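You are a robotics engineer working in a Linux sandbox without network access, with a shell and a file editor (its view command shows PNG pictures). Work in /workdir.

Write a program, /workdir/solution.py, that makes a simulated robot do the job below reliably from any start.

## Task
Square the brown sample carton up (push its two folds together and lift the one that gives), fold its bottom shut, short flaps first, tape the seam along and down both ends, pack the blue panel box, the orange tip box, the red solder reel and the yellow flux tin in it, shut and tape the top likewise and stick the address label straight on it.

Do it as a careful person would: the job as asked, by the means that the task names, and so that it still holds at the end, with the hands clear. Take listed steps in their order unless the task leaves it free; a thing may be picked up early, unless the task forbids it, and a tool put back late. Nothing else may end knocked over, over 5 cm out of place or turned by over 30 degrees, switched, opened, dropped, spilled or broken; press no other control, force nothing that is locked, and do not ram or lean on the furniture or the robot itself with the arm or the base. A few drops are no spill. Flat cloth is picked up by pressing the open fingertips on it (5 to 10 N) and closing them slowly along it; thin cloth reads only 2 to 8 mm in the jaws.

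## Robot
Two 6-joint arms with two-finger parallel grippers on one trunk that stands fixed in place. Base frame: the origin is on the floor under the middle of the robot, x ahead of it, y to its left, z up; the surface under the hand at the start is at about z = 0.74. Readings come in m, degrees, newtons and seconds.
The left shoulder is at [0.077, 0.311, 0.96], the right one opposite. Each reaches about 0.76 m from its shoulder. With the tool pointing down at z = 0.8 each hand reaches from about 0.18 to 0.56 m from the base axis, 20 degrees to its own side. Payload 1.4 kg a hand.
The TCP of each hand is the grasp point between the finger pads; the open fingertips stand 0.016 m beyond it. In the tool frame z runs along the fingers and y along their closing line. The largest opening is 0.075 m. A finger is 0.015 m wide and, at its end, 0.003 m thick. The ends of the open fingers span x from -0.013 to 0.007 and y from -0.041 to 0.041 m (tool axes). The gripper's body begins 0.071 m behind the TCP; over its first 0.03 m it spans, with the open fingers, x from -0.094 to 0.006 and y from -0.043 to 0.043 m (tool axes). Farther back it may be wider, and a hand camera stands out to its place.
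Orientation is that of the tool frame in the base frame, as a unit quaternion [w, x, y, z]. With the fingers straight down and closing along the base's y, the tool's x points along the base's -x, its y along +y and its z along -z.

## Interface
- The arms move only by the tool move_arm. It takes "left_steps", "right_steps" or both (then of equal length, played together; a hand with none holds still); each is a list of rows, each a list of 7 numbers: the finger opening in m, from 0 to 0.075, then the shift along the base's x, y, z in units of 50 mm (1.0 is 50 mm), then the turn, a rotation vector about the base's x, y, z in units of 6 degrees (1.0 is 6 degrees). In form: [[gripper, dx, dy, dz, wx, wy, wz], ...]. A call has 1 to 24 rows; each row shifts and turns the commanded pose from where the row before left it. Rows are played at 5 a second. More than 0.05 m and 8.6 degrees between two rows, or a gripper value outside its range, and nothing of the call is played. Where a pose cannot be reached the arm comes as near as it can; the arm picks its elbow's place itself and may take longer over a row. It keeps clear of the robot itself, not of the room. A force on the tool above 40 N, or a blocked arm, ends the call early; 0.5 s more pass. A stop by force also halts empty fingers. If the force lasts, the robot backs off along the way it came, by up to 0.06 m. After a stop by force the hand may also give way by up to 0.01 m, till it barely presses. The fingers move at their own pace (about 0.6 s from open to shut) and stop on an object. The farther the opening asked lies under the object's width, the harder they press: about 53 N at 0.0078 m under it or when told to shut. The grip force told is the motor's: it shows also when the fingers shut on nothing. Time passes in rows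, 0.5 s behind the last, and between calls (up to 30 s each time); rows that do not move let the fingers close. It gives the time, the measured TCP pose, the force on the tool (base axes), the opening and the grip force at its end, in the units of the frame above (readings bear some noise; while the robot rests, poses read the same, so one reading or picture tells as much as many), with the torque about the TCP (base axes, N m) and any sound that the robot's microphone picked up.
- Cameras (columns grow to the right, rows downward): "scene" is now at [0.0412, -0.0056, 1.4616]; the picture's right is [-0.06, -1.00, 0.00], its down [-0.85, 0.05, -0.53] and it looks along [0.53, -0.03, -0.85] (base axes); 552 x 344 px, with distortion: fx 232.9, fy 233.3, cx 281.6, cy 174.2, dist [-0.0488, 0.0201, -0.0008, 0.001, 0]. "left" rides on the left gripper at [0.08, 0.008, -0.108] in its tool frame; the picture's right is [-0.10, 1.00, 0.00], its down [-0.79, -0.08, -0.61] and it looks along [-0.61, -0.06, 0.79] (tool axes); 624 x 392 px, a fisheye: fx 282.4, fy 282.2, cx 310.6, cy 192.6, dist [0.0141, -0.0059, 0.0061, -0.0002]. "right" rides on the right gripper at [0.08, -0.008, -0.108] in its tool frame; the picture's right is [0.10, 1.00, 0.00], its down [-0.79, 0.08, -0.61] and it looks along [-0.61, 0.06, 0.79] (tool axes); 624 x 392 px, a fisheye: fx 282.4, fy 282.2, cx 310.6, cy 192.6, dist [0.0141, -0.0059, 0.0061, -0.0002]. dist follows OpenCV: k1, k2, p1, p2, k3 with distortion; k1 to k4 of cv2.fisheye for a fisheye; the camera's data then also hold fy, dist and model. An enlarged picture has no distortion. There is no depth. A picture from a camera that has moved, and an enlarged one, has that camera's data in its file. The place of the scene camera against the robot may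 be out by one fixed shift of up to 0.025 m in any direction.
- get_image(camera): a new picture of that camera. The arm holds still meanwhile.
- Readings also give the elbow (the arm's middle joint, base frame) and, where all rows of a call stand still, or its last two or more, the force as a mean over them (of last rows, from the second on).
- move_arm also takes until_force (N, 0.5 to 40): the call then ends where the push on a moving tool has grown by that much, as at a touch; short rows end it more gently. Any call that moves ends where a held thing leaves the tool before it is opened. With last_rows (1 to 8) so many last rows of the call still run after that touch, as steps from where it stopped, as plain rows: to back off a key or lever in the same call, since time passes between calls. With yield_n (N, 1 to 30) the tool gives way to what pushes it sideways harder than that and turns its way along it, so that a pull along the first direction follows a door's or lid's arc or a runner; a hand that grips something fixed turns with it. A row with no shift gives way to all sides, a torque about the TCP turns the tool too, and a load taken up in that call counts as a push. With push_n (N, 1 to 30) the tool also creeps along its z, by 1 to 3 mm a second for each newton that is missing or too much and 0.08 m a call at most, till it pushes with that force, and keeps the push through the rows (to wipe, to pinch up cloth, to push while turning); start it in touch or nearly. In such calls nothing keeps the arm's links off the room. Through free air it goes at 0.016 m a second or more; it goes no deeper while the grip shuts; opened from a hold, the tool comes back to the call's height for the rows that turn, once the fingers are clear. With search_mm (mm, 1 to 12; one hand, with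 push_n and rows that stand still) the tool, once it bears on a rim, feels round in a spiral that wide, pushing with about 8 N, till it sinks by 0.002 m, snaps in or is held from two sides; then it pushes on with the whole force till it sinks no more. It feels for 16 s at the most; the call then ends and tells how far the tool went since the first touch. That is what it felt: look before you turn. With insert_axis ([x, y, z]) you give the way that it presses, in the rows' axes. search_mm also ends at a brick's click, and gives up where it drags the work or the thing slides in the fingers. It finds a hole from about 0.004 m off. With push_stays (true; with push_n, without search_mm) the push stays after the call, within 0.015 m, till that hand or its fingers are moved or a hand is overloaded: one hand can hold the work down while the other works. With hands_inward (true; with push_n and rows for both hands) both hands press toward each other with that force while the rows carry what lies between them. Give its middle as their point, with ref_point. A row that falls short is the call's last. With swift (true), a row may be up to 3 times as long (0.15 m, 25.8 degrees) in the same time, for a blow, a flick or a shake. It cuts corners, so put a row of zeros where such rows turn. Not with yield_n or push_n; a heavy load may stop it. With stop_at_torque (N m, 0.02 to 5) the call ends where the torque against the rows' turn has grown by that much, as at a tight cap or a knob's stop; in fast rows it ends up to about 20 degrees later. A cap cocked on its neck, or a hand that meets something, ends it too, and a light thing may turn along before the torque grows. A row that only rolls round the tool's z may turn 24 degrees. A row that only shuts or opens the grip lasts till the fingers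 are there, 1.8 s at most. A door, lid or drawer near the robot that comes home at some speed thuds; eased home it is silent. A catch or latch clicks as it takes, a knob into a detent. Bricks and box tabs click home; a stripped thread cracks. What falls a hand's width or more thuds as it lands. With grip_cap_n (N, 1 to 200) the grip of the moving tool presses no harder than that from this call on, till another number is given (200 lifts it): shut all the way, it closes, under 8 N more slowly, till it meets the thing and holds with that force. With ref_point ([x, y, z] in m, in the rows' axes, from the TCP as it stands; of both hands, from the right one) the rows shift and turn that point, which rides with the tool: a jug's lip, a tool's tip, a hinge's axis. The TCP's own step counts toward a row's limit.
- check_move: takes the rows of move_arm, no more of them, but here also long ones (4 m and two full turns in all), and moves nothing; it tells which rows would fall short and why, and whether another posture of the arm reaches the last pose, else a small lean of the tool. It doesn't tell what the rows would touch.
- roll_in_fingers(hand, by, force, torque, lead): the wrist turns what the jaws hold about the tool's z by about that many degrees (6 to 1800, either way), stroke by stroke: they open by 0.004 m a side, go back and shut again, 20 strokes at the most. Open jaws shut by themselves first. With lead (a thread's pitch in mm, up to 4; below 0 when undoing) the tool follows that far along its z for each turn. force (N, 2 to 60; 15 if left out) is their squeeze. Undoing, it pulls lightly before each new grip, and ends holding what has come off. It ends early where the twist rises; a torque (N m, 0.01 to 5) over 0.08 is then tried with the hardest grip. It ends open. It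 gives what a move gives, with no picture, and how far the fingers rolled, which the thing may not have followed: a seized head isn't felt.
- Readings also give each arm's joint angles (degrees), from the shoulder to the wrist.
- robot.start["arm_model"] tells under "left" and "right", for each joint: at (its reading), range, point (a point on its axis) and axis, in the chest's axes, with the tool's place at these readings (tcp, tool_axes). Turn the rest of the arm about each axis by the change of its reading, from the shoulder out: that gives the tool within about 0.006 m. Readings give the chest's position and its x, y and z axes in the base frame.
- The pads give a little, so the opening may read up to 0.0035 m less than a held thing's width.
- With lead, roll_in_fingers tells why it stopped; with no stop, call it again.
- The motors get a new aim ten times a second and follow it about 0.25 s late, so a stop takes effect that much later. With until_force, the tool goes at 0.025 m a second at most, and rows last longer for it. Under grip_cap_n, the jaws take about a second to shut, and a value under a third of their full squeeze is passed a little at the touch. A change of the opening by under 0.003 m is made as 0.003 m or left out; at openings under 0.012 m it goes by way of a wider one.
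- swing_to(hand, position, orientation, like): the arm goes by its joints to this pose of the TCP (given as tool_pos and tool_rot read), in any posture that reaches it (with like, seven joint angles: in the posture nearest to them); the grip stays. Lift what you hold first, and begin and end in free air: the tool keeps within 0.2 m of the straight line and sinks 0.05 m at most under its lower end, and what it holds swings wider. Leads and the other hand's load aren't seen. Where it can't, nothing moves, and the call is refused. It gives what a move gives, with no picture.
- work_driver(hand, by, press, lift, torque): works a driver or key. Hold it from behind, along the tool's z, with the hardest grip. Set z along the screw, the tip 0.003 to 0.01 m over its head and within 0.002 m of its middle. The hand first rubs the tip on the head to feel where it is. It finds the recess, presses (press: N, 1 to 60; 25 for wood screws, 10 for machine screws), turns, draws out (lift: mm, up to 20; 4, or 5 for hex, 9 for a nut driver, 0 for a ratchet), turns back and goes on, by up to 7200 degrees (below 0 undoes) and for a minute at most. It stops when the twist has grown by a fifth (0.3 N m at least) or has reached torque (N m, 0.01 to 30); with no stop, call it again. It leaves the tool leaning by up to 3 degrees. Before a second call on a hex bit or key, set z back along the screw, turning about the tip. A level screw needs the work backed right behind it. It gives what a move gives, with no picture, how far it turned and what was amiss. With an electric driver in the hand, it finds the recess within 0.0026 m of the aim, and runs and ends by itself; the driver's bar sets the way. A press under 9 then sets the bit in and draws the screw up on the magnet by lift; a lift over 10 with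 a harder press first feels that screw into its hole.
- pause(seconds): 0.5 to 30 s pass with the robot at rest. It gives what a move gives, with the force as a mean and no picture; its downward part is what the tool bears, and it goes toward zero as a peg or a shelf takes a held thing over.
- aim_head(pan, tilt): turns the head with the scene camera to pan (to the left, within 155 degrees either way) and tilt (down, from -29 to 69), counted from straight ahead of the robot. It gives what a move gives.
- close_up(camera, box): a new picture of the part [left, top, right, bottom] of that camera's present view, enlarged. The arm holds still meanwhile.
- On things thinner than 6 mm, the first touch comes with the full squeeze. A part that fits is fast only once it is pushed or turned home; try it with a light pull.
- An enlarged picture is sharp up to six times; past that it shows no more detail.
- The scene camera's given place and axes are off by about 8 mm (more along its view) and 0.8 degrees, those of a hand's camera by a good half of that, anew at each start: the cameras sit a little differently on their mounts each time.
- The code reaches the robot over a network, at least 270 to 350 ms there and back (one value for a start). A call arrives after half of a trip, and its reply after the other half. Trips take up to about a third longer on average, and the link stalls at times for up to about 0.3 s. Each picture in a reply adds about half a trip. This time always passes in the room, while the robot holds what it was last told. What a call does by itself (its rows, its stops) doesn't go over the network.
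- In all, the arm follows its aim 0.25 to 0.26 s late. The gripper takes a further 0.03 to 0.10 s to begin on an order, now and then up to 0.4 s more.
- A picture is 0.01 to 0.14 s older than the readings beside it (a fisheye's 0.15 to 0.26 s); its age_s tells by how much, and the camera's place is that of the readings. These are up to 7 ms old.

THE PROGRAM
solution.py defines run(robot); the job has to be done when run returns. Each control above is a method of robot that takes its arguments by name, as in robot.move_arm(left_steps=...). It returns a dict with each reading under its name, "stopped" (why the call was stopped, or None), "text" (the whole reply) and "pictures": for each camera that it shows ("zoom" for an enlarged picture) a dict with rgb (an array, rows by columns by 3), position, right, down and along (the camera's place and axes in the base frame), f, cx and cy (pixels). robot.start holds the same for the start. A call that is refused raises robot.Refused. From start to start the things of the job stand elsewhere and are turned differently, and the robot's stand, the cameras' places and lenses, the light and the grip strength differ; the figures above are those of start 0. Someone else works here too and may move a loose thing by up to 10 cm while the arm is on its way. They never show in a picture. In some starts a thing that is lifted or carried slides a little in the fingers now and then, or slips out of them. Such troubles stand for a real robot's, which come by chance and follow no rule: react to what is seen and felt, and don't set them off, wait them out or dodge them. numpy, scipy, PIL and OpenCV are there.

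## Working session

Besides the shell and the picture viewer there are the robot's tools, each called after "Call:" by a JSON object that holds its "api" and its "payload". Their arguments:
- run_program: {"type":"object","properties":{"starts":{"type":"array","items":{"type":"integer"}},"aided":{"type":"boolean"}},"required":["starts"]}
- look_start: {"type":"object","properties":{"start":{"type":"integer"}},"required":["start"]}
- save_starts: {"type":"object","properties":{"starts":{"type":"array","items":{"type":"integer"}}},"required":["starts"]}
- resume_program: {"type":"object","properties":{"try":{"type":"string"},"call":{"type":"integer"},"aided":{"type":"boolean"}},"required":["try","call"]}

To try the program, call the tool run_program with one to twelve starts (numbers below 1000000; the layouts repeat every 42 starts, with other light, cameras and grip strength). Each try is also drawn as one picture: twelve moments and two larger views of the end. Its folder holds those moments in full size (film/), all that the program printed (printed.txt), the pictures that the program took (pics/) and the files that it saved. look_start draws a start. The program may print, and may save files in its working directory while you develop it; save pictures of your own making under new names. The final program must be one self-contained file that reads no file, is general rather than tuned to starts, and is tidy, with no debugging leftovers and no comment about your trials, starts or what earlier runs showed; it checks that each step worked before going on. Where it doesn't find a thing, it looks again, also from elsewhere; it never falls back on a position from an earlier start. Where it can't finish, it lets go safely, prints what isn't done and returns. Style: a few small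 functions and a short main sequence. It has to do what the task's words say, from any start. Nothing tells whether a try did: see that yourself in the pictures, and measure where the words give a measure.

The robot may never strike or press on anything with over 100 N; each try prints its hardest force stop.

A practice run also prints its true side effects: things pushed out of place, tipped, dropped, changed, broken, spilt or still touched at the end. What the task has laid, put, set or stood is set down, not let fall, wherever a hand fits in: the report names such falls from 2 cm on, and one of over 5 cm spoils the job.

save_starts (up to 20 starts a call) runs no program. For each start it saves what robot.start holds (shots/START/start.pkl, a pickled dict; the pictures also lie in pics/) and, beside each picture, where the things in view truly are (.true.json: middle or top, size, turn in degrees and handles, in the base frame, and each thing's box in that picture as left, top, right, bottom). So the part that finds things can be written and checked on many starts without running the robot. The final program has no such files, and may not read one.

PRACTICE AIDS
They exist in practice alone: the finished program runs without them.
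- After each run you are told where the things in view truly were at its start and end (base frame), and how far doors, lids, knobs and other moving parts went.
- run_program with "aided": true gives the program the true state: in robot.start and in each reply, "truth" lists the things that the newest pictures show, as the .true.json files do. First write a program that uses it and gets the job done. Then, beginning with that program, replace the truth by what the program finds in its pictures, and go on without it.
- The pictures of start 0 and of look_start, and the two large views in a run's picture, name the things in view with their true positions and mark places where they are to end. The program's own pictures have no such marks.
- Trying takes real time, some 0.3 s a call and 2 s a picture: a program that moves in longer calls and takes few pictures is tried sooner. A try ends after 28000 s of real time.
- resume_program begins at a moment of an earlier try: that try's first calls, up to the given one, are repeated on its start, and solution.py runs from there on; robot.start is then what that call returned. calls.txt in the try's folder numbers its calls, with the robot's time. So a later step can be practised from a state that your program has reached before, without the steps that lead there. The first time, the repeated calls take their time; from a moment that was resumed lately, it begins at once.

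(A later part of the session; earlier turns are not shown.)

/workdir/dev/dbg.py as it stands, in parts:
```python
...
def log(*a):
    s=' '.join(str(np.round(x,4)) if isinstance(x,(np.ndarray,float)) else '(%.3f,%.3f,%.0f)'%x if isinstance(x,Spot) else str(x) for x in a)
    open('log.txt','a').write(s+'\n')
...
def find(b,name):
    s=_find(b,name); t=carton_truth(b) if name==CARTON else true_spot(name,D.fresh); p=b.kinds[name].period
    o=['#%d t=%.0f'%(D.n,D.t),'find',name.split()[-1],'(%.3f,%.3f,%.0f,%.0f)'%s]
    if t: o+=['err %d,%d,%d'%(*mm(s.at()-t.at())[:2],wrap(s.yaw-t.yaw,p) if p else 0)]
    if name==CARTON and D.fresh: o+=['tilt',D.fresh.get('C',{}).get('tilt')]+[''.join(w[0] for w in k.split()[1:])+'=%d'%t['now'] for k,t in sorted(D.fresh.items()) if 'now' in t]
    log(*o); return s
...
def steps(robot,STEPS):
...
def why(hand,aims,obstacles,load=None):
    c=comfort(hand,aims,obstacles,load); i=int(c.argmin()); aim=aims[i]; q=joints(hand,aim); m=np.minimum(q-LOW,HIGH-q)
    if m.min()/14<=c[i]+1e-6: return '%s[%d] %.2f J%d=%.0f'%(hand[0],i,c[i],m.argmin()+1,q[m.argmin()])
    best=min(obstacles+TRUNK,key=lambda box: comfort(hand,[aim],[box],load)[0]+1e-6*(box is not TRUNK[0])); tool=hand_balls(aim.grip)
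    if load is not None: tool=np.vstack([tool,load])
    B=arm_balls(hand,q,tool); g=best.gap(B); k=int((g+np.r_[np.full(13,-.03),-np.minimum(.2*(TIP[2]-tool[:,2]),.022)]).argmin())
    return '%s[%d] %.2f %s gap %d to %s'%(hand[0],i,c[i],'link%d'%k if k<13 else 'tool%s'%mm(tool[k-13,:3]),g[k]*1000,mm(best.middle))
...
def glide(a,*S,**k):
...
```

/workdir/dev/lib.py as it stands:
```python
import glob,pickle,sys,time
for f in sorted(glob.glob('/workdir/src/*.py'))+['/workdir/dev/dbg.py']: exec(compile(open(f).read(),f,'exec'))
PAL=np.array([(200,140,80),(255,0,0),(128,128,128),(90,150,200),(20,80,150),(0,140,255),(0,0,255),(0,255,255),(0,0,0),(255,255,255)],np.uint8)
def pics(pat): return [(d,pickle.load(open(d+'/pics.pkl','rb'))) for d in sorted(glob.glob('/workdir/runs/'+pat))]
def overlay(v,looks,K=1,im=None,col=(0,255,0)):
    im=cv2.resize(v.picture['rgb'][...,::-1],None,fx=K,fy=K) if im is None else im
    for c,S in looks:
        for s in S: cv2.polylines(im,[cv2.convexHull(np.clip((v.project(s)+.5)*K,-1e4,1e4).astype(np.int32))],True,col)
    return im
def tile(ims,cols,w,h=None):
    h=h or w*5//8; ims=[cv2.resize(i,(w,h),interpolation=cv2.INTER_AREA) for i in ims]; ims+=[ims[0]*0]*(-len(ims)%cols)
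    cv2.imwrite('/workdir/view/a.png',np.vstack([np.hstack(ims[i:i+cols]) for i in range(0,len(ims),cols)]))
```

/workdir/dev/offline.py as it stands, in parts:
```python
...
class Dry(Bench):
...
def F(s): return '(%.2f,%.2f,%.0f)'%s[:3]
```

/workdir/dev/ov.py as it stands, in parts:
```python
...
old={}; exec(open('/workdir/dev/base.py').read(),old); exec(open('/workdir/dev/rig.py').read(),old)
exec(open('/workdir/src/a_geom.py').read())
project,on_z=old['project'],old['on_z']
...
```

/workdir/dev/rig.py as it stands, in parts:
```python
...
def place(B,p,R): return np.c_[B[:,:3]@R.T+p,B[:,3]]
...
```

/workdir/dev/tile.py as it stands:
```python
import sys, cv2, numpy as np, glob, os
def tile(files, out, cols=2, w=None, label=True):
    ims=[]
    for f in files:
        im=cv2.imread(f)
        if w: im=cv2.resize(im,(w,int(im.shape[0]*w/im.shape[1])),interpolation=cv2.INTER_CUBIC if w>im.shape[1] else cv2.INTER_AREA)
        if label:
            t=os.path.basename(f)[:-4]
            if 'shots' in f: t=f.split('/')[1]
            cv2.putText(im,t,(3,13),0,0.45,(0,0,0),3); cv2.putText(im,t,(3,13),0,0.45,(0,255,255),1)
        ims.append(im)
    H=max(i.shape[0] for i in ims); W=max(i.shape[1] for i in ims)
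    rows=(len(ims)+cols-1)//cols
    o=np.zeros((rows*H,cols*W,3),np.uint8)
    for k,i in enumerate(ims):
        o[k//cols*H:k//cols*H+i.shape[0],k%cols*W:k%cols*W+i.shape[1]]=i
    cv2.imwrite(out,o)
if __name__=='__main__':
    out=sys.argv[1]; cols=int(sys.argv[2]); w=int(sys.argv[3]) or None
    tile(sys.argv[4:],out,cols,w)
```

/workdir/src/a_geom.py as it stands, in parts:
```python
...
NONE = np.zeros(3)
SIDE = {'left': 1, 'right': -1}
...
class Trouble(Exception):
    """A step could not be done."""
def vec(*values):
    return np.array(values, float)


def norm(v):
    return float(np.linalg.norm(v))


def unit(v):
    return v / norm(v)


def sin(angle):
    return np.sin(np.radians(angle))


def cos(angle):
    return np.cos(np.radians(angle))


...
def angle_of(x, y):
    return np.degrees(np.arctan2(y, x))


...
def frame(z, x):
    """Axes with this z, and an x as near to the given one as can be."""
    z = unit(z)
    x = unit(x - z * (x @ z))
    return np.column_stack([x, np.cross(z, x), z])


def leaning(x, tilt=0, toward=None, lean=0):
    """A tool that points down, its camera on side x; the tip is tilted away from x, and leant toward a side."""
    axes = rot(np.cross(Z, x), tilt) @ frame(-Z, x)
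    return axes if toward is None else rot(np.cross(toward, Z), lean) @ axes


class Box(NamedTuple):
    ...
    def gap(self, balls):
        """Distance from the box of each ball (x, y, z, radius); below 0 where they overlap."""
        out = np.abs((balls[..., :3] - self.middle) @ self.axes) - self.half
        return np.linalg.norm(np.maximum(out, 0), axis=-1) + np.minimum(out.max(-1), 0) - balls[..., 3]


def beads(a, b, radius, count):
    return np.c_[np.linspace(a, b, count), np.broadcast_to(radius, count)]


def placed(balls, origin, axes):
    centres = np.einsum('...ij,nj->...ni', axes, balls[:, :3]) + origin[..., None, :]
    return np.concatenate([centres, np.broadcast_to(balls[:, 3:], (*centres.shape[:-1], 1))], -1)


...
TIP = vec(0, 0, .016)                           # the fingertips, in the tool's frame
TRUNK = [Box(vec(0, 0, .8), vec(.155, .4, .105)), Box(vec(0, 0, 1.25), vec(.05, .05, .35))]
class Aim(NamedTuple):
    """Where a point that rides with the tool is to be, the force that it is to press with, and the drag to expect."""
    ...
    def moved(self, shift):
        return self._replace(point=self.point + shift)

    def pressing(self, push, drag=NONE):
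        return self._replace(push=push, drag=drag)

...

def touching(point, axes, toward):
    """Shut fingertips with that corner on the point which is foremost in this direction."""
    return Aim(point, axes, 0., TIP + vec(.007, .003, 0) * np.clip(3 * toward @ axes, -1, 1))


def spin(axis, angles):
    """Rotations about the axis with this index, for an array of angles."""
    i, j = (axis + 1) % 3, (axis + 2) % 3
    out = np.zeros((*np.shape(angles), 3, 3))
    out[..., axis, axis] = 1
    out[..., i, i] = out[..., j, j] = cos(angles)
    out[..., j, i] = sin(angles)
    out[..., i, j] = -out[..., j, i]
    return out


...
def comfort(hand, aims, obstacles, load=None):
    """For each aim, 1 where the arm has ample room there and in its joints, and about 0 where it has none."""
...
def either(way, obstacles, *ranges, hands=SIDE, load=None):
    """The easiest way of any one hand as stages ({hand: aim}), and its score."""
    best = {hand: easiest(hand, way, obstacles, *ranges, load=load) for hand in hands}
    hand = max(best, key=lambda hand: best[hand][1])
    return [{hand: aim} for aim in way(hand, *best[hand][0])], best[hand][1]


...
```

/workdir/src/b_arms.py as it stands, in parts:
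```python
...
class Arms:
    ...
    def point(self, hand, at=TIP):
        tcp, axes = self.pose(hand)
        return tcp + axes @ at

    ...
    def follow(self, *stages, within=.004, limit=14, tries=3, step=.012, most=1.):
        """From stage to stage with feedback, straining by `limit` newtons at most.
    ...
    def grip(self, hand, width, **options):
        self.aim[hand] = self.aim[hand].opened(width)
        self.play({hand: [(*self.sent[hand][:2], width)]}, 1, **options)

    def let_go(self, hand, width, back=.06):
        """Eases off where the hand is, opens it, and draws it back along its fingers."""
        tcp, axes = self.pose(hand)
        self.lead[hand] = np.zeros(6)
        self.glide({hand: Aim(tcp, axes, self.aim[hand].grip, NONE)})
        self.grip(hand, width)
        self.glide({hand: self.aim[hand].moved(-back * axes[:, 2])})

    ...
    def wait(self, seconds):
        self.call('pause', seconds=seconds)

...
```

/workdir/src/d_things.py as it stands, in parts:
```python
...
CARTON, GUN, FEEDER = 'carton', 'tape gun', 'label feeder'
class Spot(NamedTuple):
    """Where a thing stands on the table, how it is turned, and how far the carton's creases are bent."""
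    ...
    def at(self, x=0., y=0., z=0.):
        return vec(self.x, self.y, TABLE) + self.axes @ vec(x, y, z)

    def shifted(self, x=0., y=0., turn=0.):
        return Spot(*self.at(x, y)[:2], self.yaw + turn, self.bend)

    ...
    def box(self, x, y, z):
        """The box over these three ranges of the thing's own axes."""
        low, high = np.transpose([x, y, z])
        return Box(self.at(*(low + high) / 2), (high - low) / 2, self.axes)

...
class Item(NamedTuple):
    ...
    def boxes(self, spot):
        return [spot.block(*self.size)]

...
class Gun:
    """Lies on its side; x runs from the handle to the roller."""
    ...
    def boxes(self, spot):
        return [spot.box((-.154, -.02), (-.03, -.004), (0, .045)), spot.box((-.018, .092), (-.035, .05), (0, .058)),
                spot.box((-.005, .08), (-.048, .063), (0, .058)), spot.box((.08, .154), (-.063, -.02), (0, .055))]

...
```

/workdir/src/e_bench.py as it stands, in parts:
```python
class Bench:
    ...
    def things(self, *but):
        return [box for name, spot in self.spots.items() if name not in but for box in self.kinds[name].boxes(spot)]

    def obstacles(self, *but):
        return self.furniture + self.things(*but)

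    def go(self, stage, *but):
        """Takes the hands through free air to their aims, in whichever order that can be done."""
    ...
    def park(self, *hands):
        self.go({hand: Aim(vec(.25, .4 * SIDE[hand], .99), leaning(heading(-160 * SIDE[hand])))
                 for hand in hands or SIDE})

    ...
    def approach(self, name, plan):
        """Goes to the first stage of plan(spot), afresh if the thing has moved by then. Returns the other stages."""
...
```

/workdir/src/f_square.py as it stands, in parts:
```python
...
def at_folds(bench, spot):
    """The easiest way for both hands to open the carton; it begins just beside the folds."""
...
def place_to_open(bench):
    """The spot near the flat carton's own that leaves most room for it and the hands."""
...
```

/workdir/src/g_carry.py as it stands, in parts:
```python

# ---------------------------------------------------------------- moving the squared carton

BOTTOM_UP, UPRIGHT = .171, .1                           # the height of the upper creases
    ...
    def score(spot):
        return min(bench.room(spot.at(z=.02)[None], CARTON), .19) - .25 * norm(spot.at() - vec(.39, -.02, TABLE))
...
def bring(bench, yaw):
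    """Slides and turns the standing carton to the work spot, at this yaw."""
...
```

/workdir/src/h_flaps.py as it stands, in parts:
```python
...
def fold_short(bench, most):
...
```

View /workdir/view/a.png

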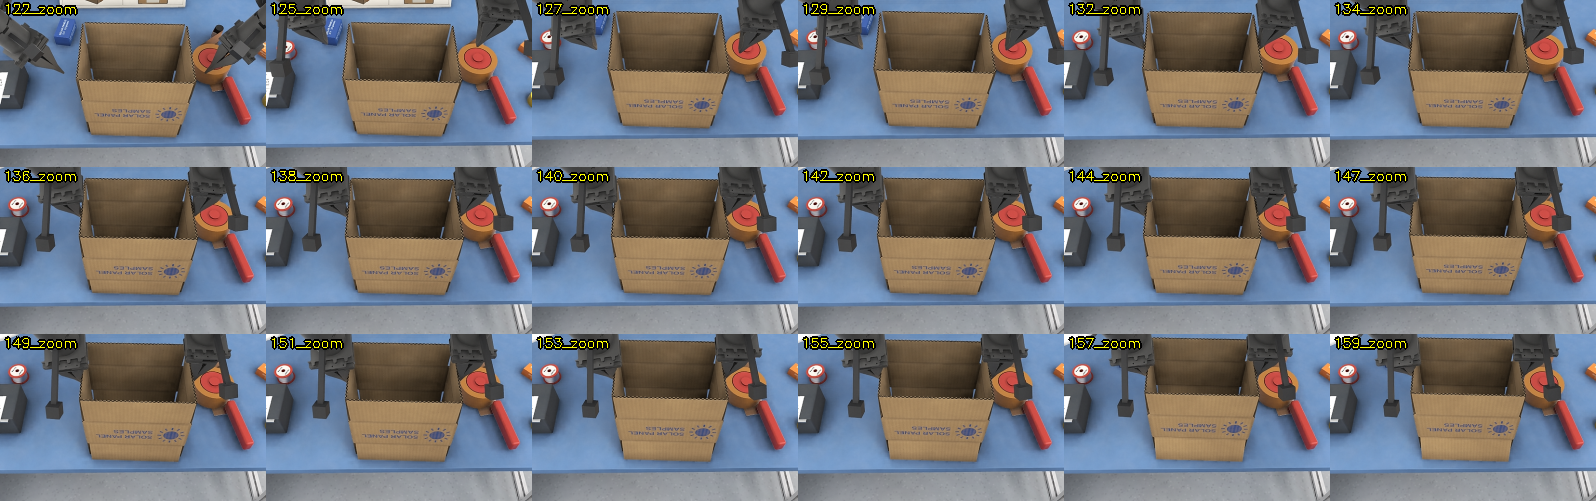

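```bash
cd /workdir; python3 dev/tile.py view/a.png 2 760 $(ls runs/073_start6/pics/*zoom.png | head -4); ls runs/073_start6/film; cat runs/073_start6/calls.txt | sed -n 30,45p | cut -c1-200
```

```text
00_0s.png
01_5s.png
02_18s.png
03_24s.png
04_31s.png
05_39s.png
06_57s.png
07_66s.png
08_78s.png
09_85s.png
10_100s.png
11_105s.png
30 47.5 s close_up
31 47.9 s close_up
32 57.0 s move_arm
33 60.4 s move_arm
34 60.6 s close_up
35 66.4 s move_arm
36 70.2 s move_arm
37 70.5 s close_up
38 77.7 s move_arm
39 79.5 s move_arm
40 79.7 s close_up
41 85.4 s move_arm
42 85.7 s close_up
43 93.0 s move_arm
44 95.5 s move_arm
45 95.7 s close_up
```

View /workdir/view/a.png

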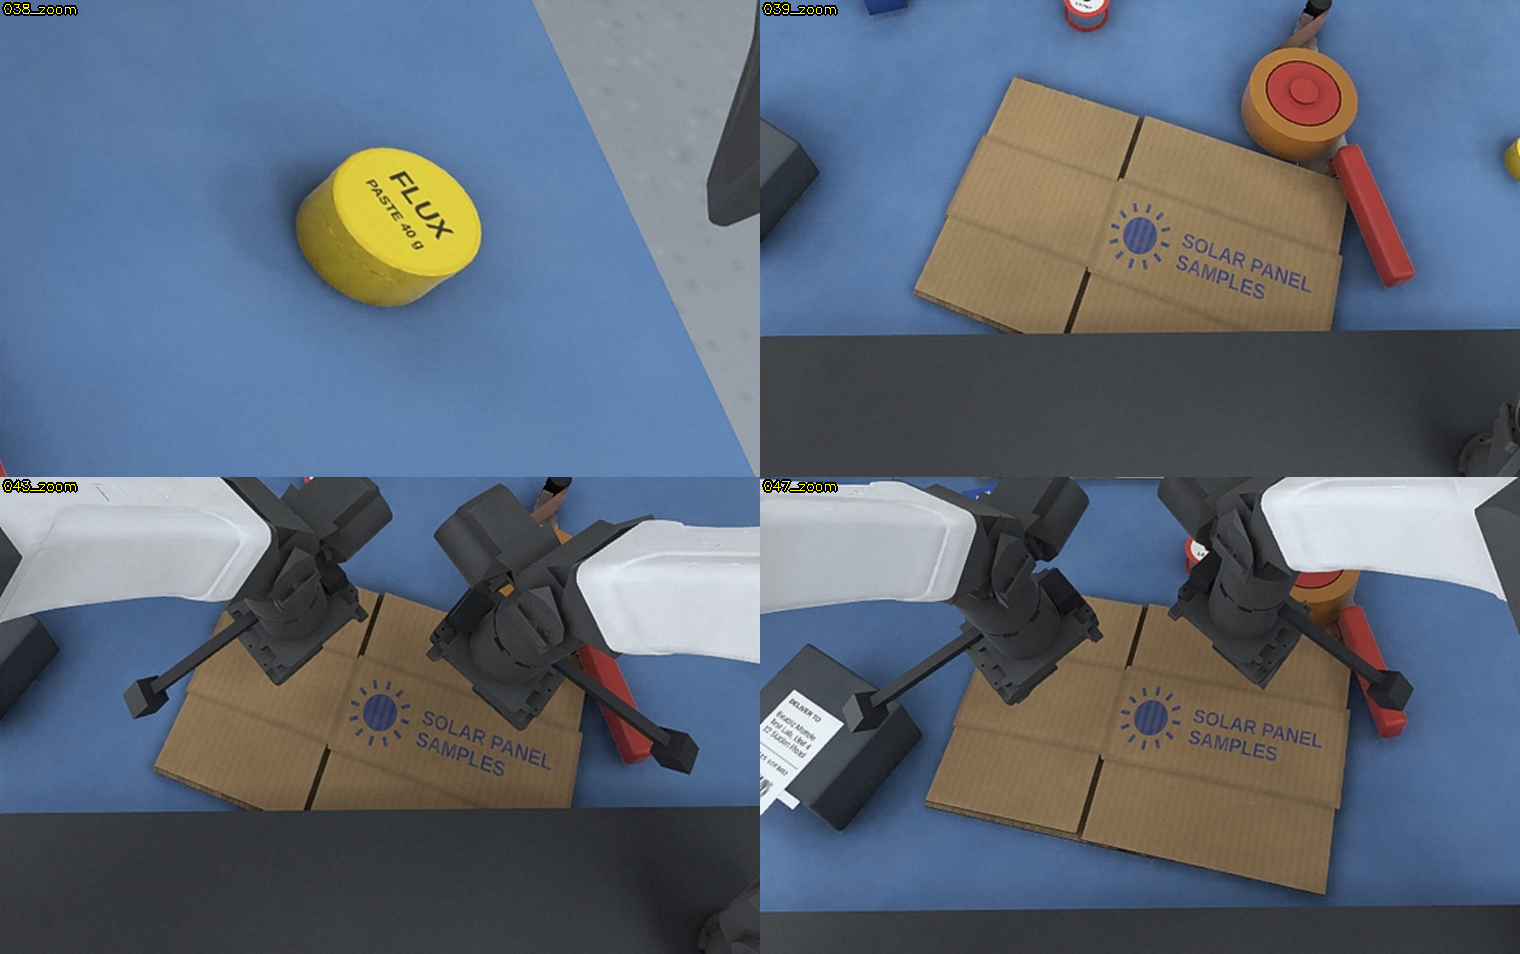

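```bash
cd /workdir; grep -n -A14 -E "^def (ggrasp|gunpose|gunway|holdp)" dev/rig.py | cut -c1-260 | head -70; echo; cat dev/e19.py dev/e20.py dev/e21.py | cut -c1-330
```

```text
125:def ggrasp(phi,flip,gx,gz=0.):
126-    z=A(np.sin(np.radians(phi)),0,-np.cos(np.radians(phi)))
127-    return A(gx,-.017,gz),frame(z,X if flip else -X)
128:def gunpose(P,m,beta):
129-    b=np.radians(beta); x=-(np.cos(b)*Z+np.sin(b)*m); y=np.sin(b)*Z-np.cos(b)*m
130-    R=np.column_stack([x,y,np.cross(x,y)]); return P-R@ROL,R
131-def comp(a,b,w=None): return (a[0]+a[1]@b[0],a[1]@b[1],w)
132-def up(a,dz,w=None): return (a[0]+Z*dz,a[1],w)
133-def guntruth(g):
134-    if 'red tape gun' not in g.truth: peek(g,'gun',A(.47,-.33,.78),.2)
135-    t=g.truth['red tape gun']; return A(*t['centre']),rot(Z,t['yaw'])
136-def gt(g):
137-    t=g.truth.get('red tape gun'); log('    gun',t)
138-GCOM=A(.015,0,-.003)
139-def gunhand(G,k,F=np.zeros(3),W=4.):
140-    pose=comp(G,k,0); P=G[0]+G[1]@ROL; c=G[0]+G[1]@GCOM
141-    return loaded('right',pose,F,P,np.cross(c-P,W*Z)+0) if W==0 else loaded('right',pose,F+W*Z,P,np.cross(c-P,W*Z))
142-def gunread(g,k):
--
241:def holdp(c,u,zh,a,s=-.085,r=.056,dz=0,tilt=42):
242-    t=np.radians(a); v=np.cross(Z,u)
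243-    return tipat(A(*c[:2],zh+dz+r*np.cos(t)+.003*np.sin(t))+s*u,ori(v,0,tilt,-u),min(.075,2*(.0765-r*np.sin(t)+.003*np.cos(t))))
244-def getgun(g):
245-    G=(A(.419,-.306,.769),rot(Z,10))
246-    k=ggrasp(20,0,-.085,-.002); jmove(g,'right',up(comp(G,k),.25,.06)); g.hand('right',up(comp(G,k),.08))
247-    g.shot('right'); G=guntruth(g); gt(g); a=comp(G,k); g.hand('right',[up(a,.08),up(a,0)]); g.grip('right',0)
248-    c=G[0]+G[1]@A(.037,.0075,0)
249-    def turned(d): R=rot(Z,d); return c+R@(G[0]-c),R@G[1]
250-    g.hand('right',[up(comp(turned(d),k),.004) for d in (15,30,45,55)],turn=4)
251-    g.grip('right',.06); g.hand('right',up(g.cmd['right'],.12)); g.shot('right'); gt(g)
252-    G=guntruth(g); k=ggrasp(10,1,-.05,-.004); a=comp(G,k)
253-    jmove(g,'right',up(a,.12,.06)); g.hand('right',up(a,0)); g.grip('right',0); g.st('grip'); g.mem['k']=k; g.mem['G']=G
254-    g.hand('right',up(a,.2),step=.015)
255-TIP=A(-.003,0,.016)
--
282:def gunway(k,P,m,b,F=0*Z):
283-    p,R,_=comp(gunpose(P,m,b),k); return (p,R,0,R.T@(P-p),F)
284-def line(a,b,r,n): return np.c_[np.linspace(a,b,n),np.full(n,r)]
285-def handballs(w):
286-    o=[line((-.044,0,-.11),(-.044,0,-.166),.04,3),line((0,0,-.13),(.09,0,-.125),.012,5),A((.09,0,-.125,.024))]
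287-    for s in (1,-1):
288-        y=s*w/2
289-        o+=[line((.003,y+s*.002,.013),(-.003,y+s*.015,-.06),0,7),line((-.006,y+s*.002,.013),(-.085,y+s*.015,-.06),0,7),line((-.01,s*.028,-.086),(-.078,s*.028,-.086),.021,3)]
290-        o[-3][:,3]=o[-2][:,3]=np.linspace(.003,.014,7)
291-    return np.vstack(o)
292-def place(B,p,R): return np.c_[B[:,:3]@R.T+p,B[:,3]]
293-def armballs(h,p,R,w):
294-    q=ik(h,p,R); _,_,(s,e,f,g)=fk(h,q,True); n=unit(np.cross(np.cross(f-e,e-s),f-e))
295-    return np.vstack([line(s,e,.042,7),line(e+.03*n,f,.042,7),A((*e,.055)),line(f,g,.045,2),place(handballs(w),p,R)])
296-GUN=np.vstack([line((-.14,-.017,0),(-.02,-.017,0),.02,6),A((.141,-.05,0,.02),(.09,-.03,0,.03))]+[A((.037+.028*np.cos(a),.0075+.028*np.sin(a),0,.033)) for a in np.arange(6)*np.pi/3])

def run(robot):
    g=Rig(robot); P=A(.37,0,.89); zh=.9125
    c,u=g.mem['c']; k=g.mem['k']; m=-u; top=A(*c[:2],zh+.002); v=np.cross(Z,u)
    W=lambda s,z,F=0*Z,b=0: {'right':gunway(k,top+s*m+z*Z,m,b,F)}
    g.go(left=holdp(c,u,zh,90,dz=.005),step=.01); g.go(left=holdp(c,u,zh,90,dz=.04,s=-.10))
    H=lambda s,y,dz: tipat(top+s*m+y*v+dz*Z,ori(-v,32,25,-u),0)
    g.go(left=[H(.09,.07,.04),H(0,.06,.04),H(0,.058,.012)]); g.mem['bias'].pop('left')
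    servo(g,[{'left':H(0,.058,.008)},{'left':(*H(0,.058,.002),TIP,-4*Z)},{'left':(*H(0,.058,.002),TIP,-14*Z)}]); peek(g,'hold2',P,.17)
    servo(g,[W(s,.0125,-6*Z,b) for s,b in ((.05,10),(.075,25),(.095,38),(.11,45))]); peek(g,'end',P,.17)
    servo(g,[W(.11+.0125*np.sin(t),.0125*np.cos(t),-5*(Z*np.cos(t)+m*np.sin(t)),48) for t in np.radians([30,60,85])]); peek(g,'corner',P,.17)
    servo(g,[W(.124,z,-5*m,50) for z in (-.015,-.03,-.045,-.055)]); peek(g,'down',P,.17); gt(g)
    for b in (42,35,28,20):
        servo(g,[W(.124,-.055,-4*m,b=b)],reps=1); g.st('b%d'%b)
    peek(g,'cut',P,.17)
    for s in (.14,.15,.16,.18,.20,.22): servo(g,[W(s,-.055,b=20)],reps=1)
    zoom_at(g,'scene',top+.11*m-.03*Z,.07)
def run(robot):
    g=Rig(robot); P=A(.43,-.03,.88); zh=.9125
    c,u,v=(A(.388,-.023,.74),-Y,X)
    pin=lambda c,u,z,w: tipat(c+.0765*np.cross(Z,u)+z*Z,ori(np.cross(Z,u),0,42,-u),w)
    g.go(right=(A(.3,-.3,1.06),rot(Y,-30)@DOWN,0),left=[pin(c,u,.29,.04),pin(c,u,.222,.04)]); g.grip('left',0)
    c2=A(.45,-.03,.74)
    g.go(left=[pin(c+(c2-c)*t*t,rot(Z,57*t)@u,.222,0) for t in np.linspace(0,1,6)],step=.01,turn=3)
    g.grip('left',.04); u=rot(Z,57)@u; g.go(left=pin(c2,u,.29,.04)); peek(g,'turned',P,.17)
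    c,u,v=stand(g); g.mem['c']=c,u
    def Lf(a,r=.06,off=0,dz=0):
        o={}; t=np.radians(a)
        for h,s in SIDE.items():
            n=-s*v; nn=np.cos(t)*n-np.sin(t)*Z; e=np.sin(t)*n+np.cos(t)*Z
            R=ori(n,22+min(a,90)/9,35,-u) if h=='left' else ori(n,30+min(a,90)/9,-15,u)
            o[h]=tipat(A(*c[:2],zh+dz)-.0765*n+r*e-(.005+off)*nn,R,0)
        return o
    g.go(**path2([Lf(0,off=.025,dz=.05),Lf(0,off=.025),Lf(0)]),step=.015)
    servo(g,[Lf(a,.06 if a<70 else .055) for a in (0,10,20,30,40,50,60,70,80,90)],verbose=False,fresh=True); peek(g,'fold',P,.17)
    g.call('pause',seconds=10)
    g.go(**path2([Lf(a,off=.012) for a in (80,55,30)]+[Lf(0,off=.025,dz=.05)]),step=.012); peek(g,'out',P,.17)
    c,u,v=stand(g) if 'C left wall' in g.truth and 'C right wall' in g.truth else (c,u,v); g.mem['c']=c,u
    getgun(g); k=g.mem['k']; m=-u; top=A(*c[:2],zh+.002)+.005*v
    jmove(g,'right',gunway(k,top+.19*u+.03*Z,m,0)[:3],turn=5)
    g.go(left=[holdp(c,u,zh,45,dz=.08),holdp(c,u,zh,45,dz=.01)])
    servo(g,[{'left':holdp(c,u,zh,a)} for a in (45,55,65,75,85)]+[{'left':(*holdp(c,u,zh,90),TIP,-5*Z)}],fresh=True,cap=20,verbose=False); peek(g,'held',P,.2)
    W=lambda s,z,F=0*Z,b=0: {'right':gunway(k,top+s*m+z*Z,m,b,F)}
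    servo(g,[W(-.17,-.02),W(-.14,-.05),W(-.13,-.05)],verbose=False)
    servo(g,[W(-.124,z,4*m) for z in (-.05,-.035,-.02,-.005)]+[W(-.12,.009,3*m-3*Z)]+[W(s,.0125,-6*Z) for s in (-.105,-.08,-.05,-.02,.01)],verbose=False); peek(g,'along',P,.2); gt(g)
    g.go(left=holdp(c,u,zh,90,dz=.005),step=.01); g.go(left=holdp(c,u,zh,90,dz=.04,s=-.10))
    H=lambda s,y,dz: tipat(top+s*m+y*v+dz*Z,ori(-v,32,30,-u),0)
    g.go(left=[H(.09,.07,.04),H(.02,.056,.04),H(.02,.054,.012)]); g.mem['bias'].pop('left')
    servo(g,[{'left':H(.02,.054,.008)},{'left':(*H(.02,.054,.002),TIP,-4*Z)},{'left':(*H(.02,.054,.002),TIP,-14*Z)}],verbose=False); peek(g,'hold2',P,.17)
    servo(g,[W(s,.0125,-6*Z,b) for s,b in ((.03,8),(.05,16),(.075,25),(.095,33),(.11,40))]); peek(g,'end',P,.17); gt(g)
    servo(g,[W(.11+.0125*np.sin(t),.0125*np.cos(t),-5*(Z*np.cos(t)+m*np.sin(t)),45) for t in np.radians([20,40,60,85])]); peek(g,'corner',P,.17)
    servo(g,[W(.124,z,-6*m,50) for z in (-.015,-.03,-.045,-.055)]); peek(g,'down',P,.17); gt(g)
def run(robot):
    g=Rig(robot); P=A(.43,-.03,.88); zh=.9125
    c,u=g.mem['c']; v=np.cross(Z,u)
    g.hand('right',up(g.cmd['right'],.2),step=.015); k=g.mem['k']; m=-u; top=A(*c[:2],zh+.002)+.005*v
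    g.hand('right',up(g.cmd['right'],.02)); jmove(g,'right',gunway(k,A(.5,-.36,.98),rot(Z,110)@X,0)[:3],turn=5); g.hand('right',gunway(k,top+.16*u+.09*Z,m,0)[:3],turn=5)
    g.go(left=[holdp(c,u,zh,45,dz=.08),holdp(c,u,zh,45,dz=.01)])
    servo(g,[{'left':holdp(c,u,zh,a)} for a in (45,55,65,75,85)]+[{'left':(*holdp(c,u,zh,90),TIP,-5*Z)}],fresh=True,cap=20,verbose=False); peek(g,'held',P,.2)
    W=lambda s,z,F=0*Z,b=0: {'right':gunway(k,top+s*m+z*Z,m,b,F)}
    servo(g,[W(-.155,.03),W(-.15,-.02),W(-.14,-.05),W(-.13,-.05)],verbose=False)
    servo(g,[W(-.124,z,4*m) for z in (-.05,-.035,-.02,-.005)]+[W(-.12,.009,3*m-3*Z)]+[W(s,.0125,-6*Z) for s in (-.105,-.08,-.05,-.02,.01)],verbose=False); peek(g,'along',P,.2); gt(g)
    g.go(left=holdp(c,u,zh,90,dz=.005),step=.01); g.go(left=holdp(c,u,zh,90,dz=.04,s=-.10))
    H=lambda s,y,dz: tipat(top+s*m+y*v+dz*Z,ori(-v,32,30,-u),0)
    g.go(left=[H(.09,.07,.04),H(.02,.056,.04),H(.02,.054,.012)]); g.mem['bias'].pop('left')
    servo(g,[{'left':H(.02,.054,.008)},{'left':(*H(.02,.054,.002),TIP,-4*Z)},{'left':(*H(.02,.054,.002),TIP,-14*Z)}],verbose=False); peek(g,'hold2',P,.17)
    servo(g,[W(s,.0125,-6*Z,b) for s,b in ((.03,8),(.05,16),(.075,25),(.095,33),(.11,40))]); peek(g,'end',P,.17); gt(g)
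    servo(g,[W(.11+.0125*np.sin(t),.0125*np.cos(t),-5*(Z*np.cos(t)+m*np.sin(t)),45) for t in np.radians([20,40,60,85])]); peek(g,'corner',P,.17)
    servo(g,[W(.124,z,-6*m,50) for z in (-.015,-.03,-.045,-.055)]); peek(g,'down',P,.17); gt(g)
```

```bash
cd /workdir; python3 - <<'E'
def sub(f,a,b):
    s=open(f).read(); assert s.count(a)==1,(f,a,s.count(a)); open(f,'w').write(s.replace(a,b))
sub('src/a_geom.py','''def touching(''','''class Hold(NamedTuple):
    """The TCP and the tool's axes in the frame of a gripped thing."""
    tcp: np.ndarray
    axes: np.ndarray

    def aim(self, point, axes, at, grip=0.):
        """Puts the thing's own point `at` on the point, with the thing turned to these axes."""
        return Aim(point, axes @ self.axes, grip, (at - self.tcp) @ self.axes)

    def load(self, balls):
        return placed(balls, -self.tcp @ self.axes, self.axes.T)


def touching(''')
sub('dev/dbg.py',"isinstance(x,Spot) else","0 else")
sub('dev/dbg.py',"'(%.3f,%.3f,%.0f)'%x if 0 else","'(%.3f,%.3f,%.0f,%.0f)'%x if isinstance(x,Spot) else")
E
cat > src/i_gun.py <<'E'


# ---------------------------------------------------------------- handling the tape gun

ROLLER, BALANCE, GUN_WEIGHT = vec(.141, -.05, .029), vec(.015, 0, .026), 4 * Z
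GUN_BALLS = np.vstack([beads((-.14, -.017, .029), (-.02, -.017, .029), .018, 6),
                       beads((.09, -.03, .029), ROLLER, .026, 2),
                       np.c_[vec(.037, .0075, .029) + .028 * spin(2, np.arange(0, 360, 60))[..., 0], np.full(6, .031)]])
TO_MOVE = Hold(vec(-.075, -.017, .027), frame(vec(sin(20), 0, -cos(20)), -X))
TO_TAPE = Hold(vec(-.05, -.017, .025), frame(vec(sin(10), 0, -cos(10)), X))     # the wrist half a turn round


def over_gun(hold, spot, height, grip=0.):
    return hold.aim(spot.at(*BALANCE) + height * Z, spot.axes, BALANCE, grip)


def holds_gun(bench):
    return .016 < bench.arms.width('right') < .03


def take_gun(bench, hold):
    """Lifts the gun by its handle, and returns where it lay."""
    arms = bench.arms
    for _ in range(4):
        stages = bench.approach(GUN, lambda spot: [{'right': over_gun(hold, spot, up, .06)} for up in (.09, .035, 0)])
        arms.follow(*stages, within=.003, limit=8)
        arms.grip('right', 0)
        arms.wait(.5)
        if holds_gun(bench):
            spot = bench.spots.pop(GUN)
            arms.load['right'] = hold.load(GUN_BALLS)
            arms.glide(*({'right': over_gun(hold, spot, up).pressing(NONE, GUN_WEIGHT)} for up in (.01, .09)), step=.01)
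            return spot
        arms.let_go('right', .06)
    raise Trouble('the tape gun cannot be gripped')


def put_gun(bench, hold, spot):
    arms = bench.arms
    above, near = ({'right': over_gun(hold, spot, up).pressing(NONE, GUN_WEIGHT)} for up in (.1, .025))
    bench.go(above)
    arms.follow(near)
    arms.glide({'right': over_gun(hold, spot, -.002)}, step=.005)
    arms.let_go('right', .06, .08)
    del arms.load['right']
    bench.spots[GUN] = spot
    bench.find(GUN)


def gun_rest(bench):
    """A free spot off to the right, where the gun lies so that the hand can take it either way round."""
    def room(spot):
        balls = placed(GUN_BALLS, spot.at(), spot.axes)
        free = min(box.gap(balls).min() for box in bench.furniture[1:] + bench.things(GUN) + TRUNK)
        on_table = min(balls[4:, 0].min() - bench.near, balls[4:, 1].min() - bench.right) - .03
        aside = (np.linalg.norm((balls[:, :2] - (.42, 0)) * (.7, 1), axis=1) - balls[:, 3]).min()
        return min(free / .035, 1) + min(on_table / .02, 0) + 4 * min(aside, .34)

    def ease(spot):
        aims = [over_gun(hold, spot, up, .06) for hold in (TO_MOVE, TO_TAPE) for up in (0, .1)]
        return comfort('right', aims, bench.obstacles(GUN)).min()

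    spots = [Spot(x, y, angle_of(x - .06, y + .3) + turn) for x in np.arange(.22, .56, .02)
             for y in np.arange(-.6, -.15, .025) for turn in (70, 85, 100, -70, -85, -100)]
    return max(sorted(spots, key=room)[-600:], key=lambda spot: room(spot) + 2 * min(ease(spot), .6))


def set_gun_aside(bench):
    """Makes room for the carton, and returns the gun's own place."""
    rest = gun_rest(bench)
    home = take_gun(bench, TO_MOVE)
    put_gun(bench, TO_MOVE, rest)
    return home
E
cat > src/j_tape.py <<'E'


# ---------------------------------------------------------------- taping

def on_top(bench, spot, x=0., y=0., z=0.):
    return spot.at(x, y, bench.kinds[CARTON].rim + .0035 + z)


def holding_shut(bench, spot):
    """The left fingers, astride the seam at its left end, close both long flaps and hold them down."""
    def way(hand, tilt):
        def aim(angle):
            width = min(.075, 2 * (.0765 - .056 * sin(angle) + .003 * cos(angle)))
            return Aim(on_top(bench, spot, -.088, 0, .056 * cos(angle)), leaning(-spot.axes[:, 0], tilt), width, TIP + .006 * X)
        return [aim(45).moved(.06 * Z), aim(45).moved(.01 * Z),
                *(aim(angle).pressing(NONE, -5 * Z) for angle in (55, 65, 75, 85)), aim(90).pressing(-10 * Z)]
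    return either(way, bench.obstacles(CARTON), (42, 34, 26), hands=['left'])[0]


def rolling(bench, spot, x, z, push=NONE, tip=0):
    """The gun upright, its roller at this place over the seam."""
    axes = spot.axes @ spin(1, -tip) @ np.column_stack([-Z, X, -Y])
    return {'right': TO_TAPE.aim(on_top(bench, spot, x, .005, z), axes, ROLLER).pressing(spot.axes @ push, GUN_WEIGHT)}


def lay_strip(bench):
    """Rolls tape up the right end wall and along the seam to past its middle."""
    arms = bench.arms
    bench.park('left')
    rest = take_gun(bench, TO_TAPE)
    bench.approach(CARTON, lambda spot: [rolling(bench, spot, .17, .03)])
    arms.follow(*bench.approach(CARTON, lambda spot: holding_shut(bench, spot)), limit=12, tries=2)
    spot = bench.spots[CARTON] = bench.spots[CARTON]._replace(bend=90)
    spot = bench.find(CARTON)
    arms.follow(*(rolling(bench, spot, x, z) for x, z in ((.16, -.02), (.145, -.05), (.133, -.05))))
    arms.follow(*(rolling(bench, spot, .124, z, -4 * X) for z in (-.05, -.035, -.02, -.005)),
                rolling(bench, spot, .12, .009, -3 * X - 3 * Z),
                *(rolling(bench, spot, x, .0125, -6 * Z) for x in (.105, .08, .05, .02, -.01, -.04)), tries=2)
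    bench.rest = rest
E
cat > /tmp/o1.py <<'E'
exec(open('/workdir/dev/offline.py').read())
for n in range(20):
    b=Dry(n); t=time.time(); r=gun_rest(b); t=time.time()-t
    A=[over_gun(hold, r, up, .06) for hold in (TO_MOVE, TO_TAPE) for up in (0, .1)]
    balls = placed(GUN_BALLS, r.at(), r.axes); free=min(box.gap(balls).min() for box in b.furniture[1:] + b.things(GUN) + TRUNK)
    h=why('right',[over_gun(TO_MOVE, b.spots[GUN], up, .06) for up in (0,.1)],b.obstacles(GUN))[1:28]
    b.spots[GUN]=r
    g=place_to_open(b); q=at_folds(b,g.shifted(-.075)); print(n,F(r),'%.1fs free %d'%(t,free*1000),why('right',A,b.obstacles(GUN))[1:20],'| home',h,'|',F(g),'%.2f'%q[1],list(q[2].values()))
E
dev/mk && python3 /tmp/o1.py
```

```text
14:59:58
0 (0.28,-0.50,43) 1.5s free 45 [0] 1.00 link0 gap  | home [0] 1.00 tool[  91    0 -12 | (0.40,-0.06,-85) 0.88 [(24, 36), (34, 12)]
1 (0.54,-0.32,67) 1.8s free 25 [0] 1.00 link0 gap  | home [0] 1.00 link0 gap 97 to [  | (0.42,0.02,-85) 0.60 [(14, 36), (14, 12)]
2 (0.32,-0.40,49) 1.8s free 49 [0] 1.00 link11 gap | home [0] 1.00 link0 gap 104 to [ | (0.41,-0.04,-85) 0.88 [(24, 36), (14, 12)]
3 (0.32,-0.47,51) 1.8s free 96 [0] 1.00 link0 gap  | home [0] 1.00 link0 gap 104 to [ | (0.41,0.00,-85) 0.62 [(14, 36), (34, 12)]
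4 (0.38,-0.55,47) 1.6s free 75 [0] 1.00 link0 gap  | home [0] 1.00 link0 gap 97 to [  | (0.42,-0.04,-85) 0.88 [(24, 36), (34, 12)]
5 (0.52,-0.40,58) 1.6s free 42 [0] 1.00 link0 gap  | home [0] 1.00 link0 gap 104 to [ | (0.41,0.02,-85) 0.91 [(34, 36), (34, 12)]
6 (0.46,-0.45,64) 1.8s free 41 [0] 1.00 link0 gap  | home [0] 0.07 tool[  91    0 -12 | (0.36,-0.07,-85) 0.97 [(34, 12), (24, 12)]
7 (0.28,-0.50,43) 1.8s free 37 [0] 1.00 link0 gap  | home [0] 1.00 tool[  91    0 -12 | (0.40,-0.12,-85) 0.93 [(24, -12), (34, 12)]
8 (0.38,-0.40,53) 2.0s free 44 [0] 1.00 link0 gap  | home [0] -1.85 tool[  91    0 -1 | (0.40,0.08,-85) 0.78 [(34, -12), (34, 12)]
9 (0.28,-0.37,51) 1.8s free 39 [0] 1.00 tool[ -5   | home [0] 1.00 tool[  91    0 -12 | (0.42,-0.04,-75) 0.74 [(14, 36), (34, 12)]
10 (0.32,-0.47,51) 1.8s free 100 [0] 1.00 link0 gap  | home [0] 1.00 link0 gap 104 to [ | (0.41,-0.06,-85) 0.82 [(14, 36), (34, 12)]
11 (0.38,-0.42,49) 1.9s free 56 [0] 1.00 link0 gap  | home [0] 1.00 link0 gap 97 to [  | (0.42,-0.04,-85) 0.88 [(24, 36), (24, 12)]
12 (0.24,-0.55,31) 1.8s free 74 [0] 1.00 link0 gap  | home [0] 0.07 tool[  91    0 -12 | (0.42,-0.06,-85) 0.94 [(14, 12), (34, 12)]
13 (0.28,-0.47,46) 1.8s free 36 [0] 1.00 link0 gap  | home [0] 1.00 tool[  91    0 -12 | (0.42,-0.01,-85) 0.97 [(24, 12), (34, 12)]
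14 (0.32,-0.47,51) 1.8s free 53 [0] 1.00 link0 gap  | home [0] 1.00 link0 gap 102 to [ | (0.45,-0.12,-95) 0.69 [(24, -12), (14, 12)]
15 (0.38,-0.50,38) 1.8s free 41 [0] 1.00 link0 gap  | home [0] 0.07 tool[  91    0 -12 | (0.38,0.04,-85) 0.97 [(34, -12), (34, 12)]
16 (0.24,-0.37,47) 1.8s free 44 [2] 0.69 tool[ -5 - | home [0] 0.07 tool[  91    0 -12 | (0.40,0.02,-96) 0.97 [(34, -12), (34, 12)]
17 (0.32,-0.37,54) 1.9s free 40 [0] 1.00 link11 gap | home [0] 1.00 link0 gap 104 to [ | (0.41,0.00,-85) 0.62 [(14, 36), (14, 12)]
18 (0.28,-0.45,51) 1.9s free 43 [0] 0.98 J6=-104 | home [0] 1.00 tool[  91    0 -12 | (0.40,-0.10,-85) 0.74 [(14, 36), (14, 12)]
19 (0.24,-0.55,31) 1.9s free 110 [0] 1.00 link0 gap  | home [0] 0.13 tool[  91    0 -12 | (0.40,-0.01,-85) 0.80 [(14, 36), (34, 12)]
```

```bash
cd /workdir; python3 - <<'E'
def sub(f,a,b):
    s=open(f).read(); assert s.count(a)==1,(f,a,s.count(a)); open(f,'w').write(s.replace(a,b))
f='src/i_gun.py'
sub(f,'''TO_MOVE = Hold(vec(-.075, -.017, .027), frame(vec(sin(20), 0, -cos(20)), -X))
''','''TO_MOVE = [Hold(vec(x, -.017, .026), frame(vec(sin(slant), 0, -cos(slant)), -X))
           for x, slant in ((-.055, 18), (-.062, 8), (-.07, 0), (-.085, -10), (-.1, -20))]
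''')
s=open(f).read(); i=s.index('def set_gun_aside')
s=s[:i]+'''def move_gun(bench, goal):
    """Returns where the gun lay."""
    def ease(hold):
        aims = [over_gun(hold, spot, up, .06) for spot in (bench.spots[GUN], goal) for up in (0, .09)]
        return min(comfort('right', aims, bench.obstacles(GUN)).min(), .7)

    hold = max(TO_MOVE, key=ease)
    start = take_gun(bench, hold)
    put_gun(bench, hold, goal)
    return start
'''
s=s.replace("for hold in (TO_MOVE, TO_TAPE)","for hold in (TO_MOVE[1], TO_TAPE)")
open(f,'w').write(s)
E
cat > /tmp/o1.py <<'E'
exec(open('/workdir/dev/offline.py').read())
for n in (6,8,12,19):
    b=Dry(n); print(n,F(b.spots[GUN]),[why('right',[over_gun(h, b.spots[GUN], up, .06) for up in (0,.09)],b.obstacles(GUN)+Gun().boxes(b.spots[GUN])[1:])[1:24] for h in TO_MOVE])
E
cat > dev/x3.py <<'E'
def aside(b): b.home=move_gun(b,gun_rest(b)); b.park(); b.find(CARTON)
def run(robot):
    steps(robot,[('aside',aside),('square',square_up),('stand',stand_up),('short',lambda b: fold_short(b,147)),('turn',lambda b: bring(b,-40)),('long',fold_long),('strip',lay_strip),('peek',peek)])
E
dev/mk dev/dbg.py dev/x3.py && python3 /tmp/o1.py
```

```text
15:02:42
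6 (0.37,-0.26,10) ['[0] 0.10 tool[-42  38 -', '[0] 0.10 tool[-42  38 -', '[0] -0.14 tool[-55  39 ', '[0] -0.24 tool[-67  41 ', '[0] -0.62 tool[-80  43 ']
8 (0.32,-0.26,10) ['[0] -0.98 tool[  91    ', '[0] -0.60 tool[  91    ', '[0] -0.29 tool[  91    ', '[0] -0.24 tool[-67  41 ', '[0] -0.62 tool[-80  43 ']
12 (0.37,-0.31,10) ['[0] 0.10 tool[-42  38 -', '[0] 0.10 tool[-42  38 -', '[0] -0.14 tool[-55  39 ', '[0] -0.24 tool[-67  41 ', '[0] -0.62 tool[-80  43 ']
19 (0.37,-0.36,10) ['[0] 0.10 tool[-42  38 -', '[0] 0.10 tool[-42  38 -', '[0] -0.14 tool[-55  39 ', '[0] -0.24 tool[-67  41 ', '[0] -0.62 tool[-80  43 ']
```

```bash
cd /workdir; python3 - <<'E'
def sub(f,a,b):
    s=open(f).read(); assert s.count(a)==1,(f,a,s.count(a)); open(f,'w').write(s.replace(a,b))
f='src/i_gun.py'
sub(f,'''-.017, .026), frame(vec(sin(slant), 0, -cos(slant)), -X))
           for x, slant in ((-.055, 18), (-.062, 8), (-.07, 0), (-.085, -10), (-.1, -20))]''','''-.017, .029), frame(vec(sin(slant), 0, -cos(slant)), -X))
           for x, slant in ((-.06, 18), (-.068, 8), (-.076, 0), (-.088, -10))]''')
s=open(f).read(); i=s.index('def move_gun')
s=s[:i]+'''def easiest_hold(bench, *spots):
    """The hold that suits the gun best at all these spots, and its score."""
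    scores = [comfort('right', [over_gun(hold, spot, up, .06) for spot in spots for up in (0, .09)],
                      bench.obstacles(GUN)).min().clip(max=.7) for hold in TO_MOVE]
    return TO_MOVE[np.argmax(scores)], max(scores)


def move_gun(bench, goal):
    for _ in range(3):
        if easiest_hold(bench, bench.spots[GUN])[1] < .4:
            drag(bench, GUN, vec(.037, .0075, .058), .045 * X, 12)      # the handle is too near the trunk
    hold = easiest_hold(bench, bench.spots[GUN], goal)[0]
    take_gun(bench, hold)
    put_gun(bench, hold, goal)
'''
open(f,'w').write(s)
sub('src/g_carry.py','''# ---------------------------------------------------------------- moving the squared carton
''','''# ---------------------------------------------------------------- moving the squared carton
''')
sub('src/a_geom.py','''def spin(''','''def outward(hand, point):
    """The level direction from the hand's shoulder to the point."""
    return unit((point - vec(.06, .3 * SIDE[hand], 0)) * vec(1, 1, 0))


def spin(''')
open('src/e_bench.py','a').write('''

def drag(bench, name, top, shift, press):
    """A fingertip presses on the thing's own point `top`, and slides the thing along the table."""
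    def plan(spot):
        def way(hand, lean, turn):
            out = outward(hand, spot.at())
            aim = touching(spot.at(*top), leaning(spin(2, turn) @ -out, 0, out, lean), -Z)
            return [aim.moved(.05 * Z), aim.moved(.012 * Z), aim.pressing(-press * Z),
                    aim.moved(shift).pressing(-press * Z, .6 * press * unit(shift)),
                    aim.moved(shift).pressing(-press / 3 * Z), aim.moved(shift + .05 * Z)]
        return either(way, bench.obstacles(name), (15, 30, 42, 54, 66), (0, 45, -45))[0]

    near, *stages = bench.approach(name, plan)
    bench.arms.follow(near, within=.003)
    bench.arms.glide(*stages, step=.008)
    x, y, *rest = bench.spots[name]
    bench.spots[name] = Spot(x + shift[0], y + shift[1], *rest)
    bench.find(name)
''')
E
cat > dev/x3.py <<'E'
def aside(b): b.home=b.spots[GUN]; move_gun(b,gun_rest(b)); b.park(); b.find(CARTON)
def run(robot):
    steps(robot,[('aside',aside),('square',square_up),('stand',stand_up),('short',lambda b: fold_short(b,147)),('turn',lambda b: bring(b,-40)),('long',fold_long),('strip',lay_strip),('peek',peek)])
E
dev/mk dev/dbg.py dev/x3.py && python3 /tmp/o1.py
```

```text
15:04:10
6 (0.37,-0.26,10) ['[0] 0.59 tool[-42  38 -', '[0] 0.58 tool[-55  39 -', '[0] 0.11 tool[-55  39 -', '[0] -0.06 tool[-67  41 ']
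8 (0.32,-0.26,10) ['[0] -1.17 tool[  91    ', '[0] -0.83 tool[  91    ', '[0] -0.52 tool[  91    ', '[0] -0.12 tool[  91    ']
12 (0.37,-0.31,10) ['[0] 0.59 tool[-42  38 -', '[0] 0.58 tool[-55  39 -', '[0] 0.11 tool[-55  39 -', '[0] -0.06 tool[-67  41 ']
19 (0.37,-0.36,10) ['[0] 0.59 tool[-42  38 -', '[0] 0.58 tool[-55  39 -', '[0] 0.11 tool[-55  39 -', '[0] -0.06 tool[-67  41 ']
```

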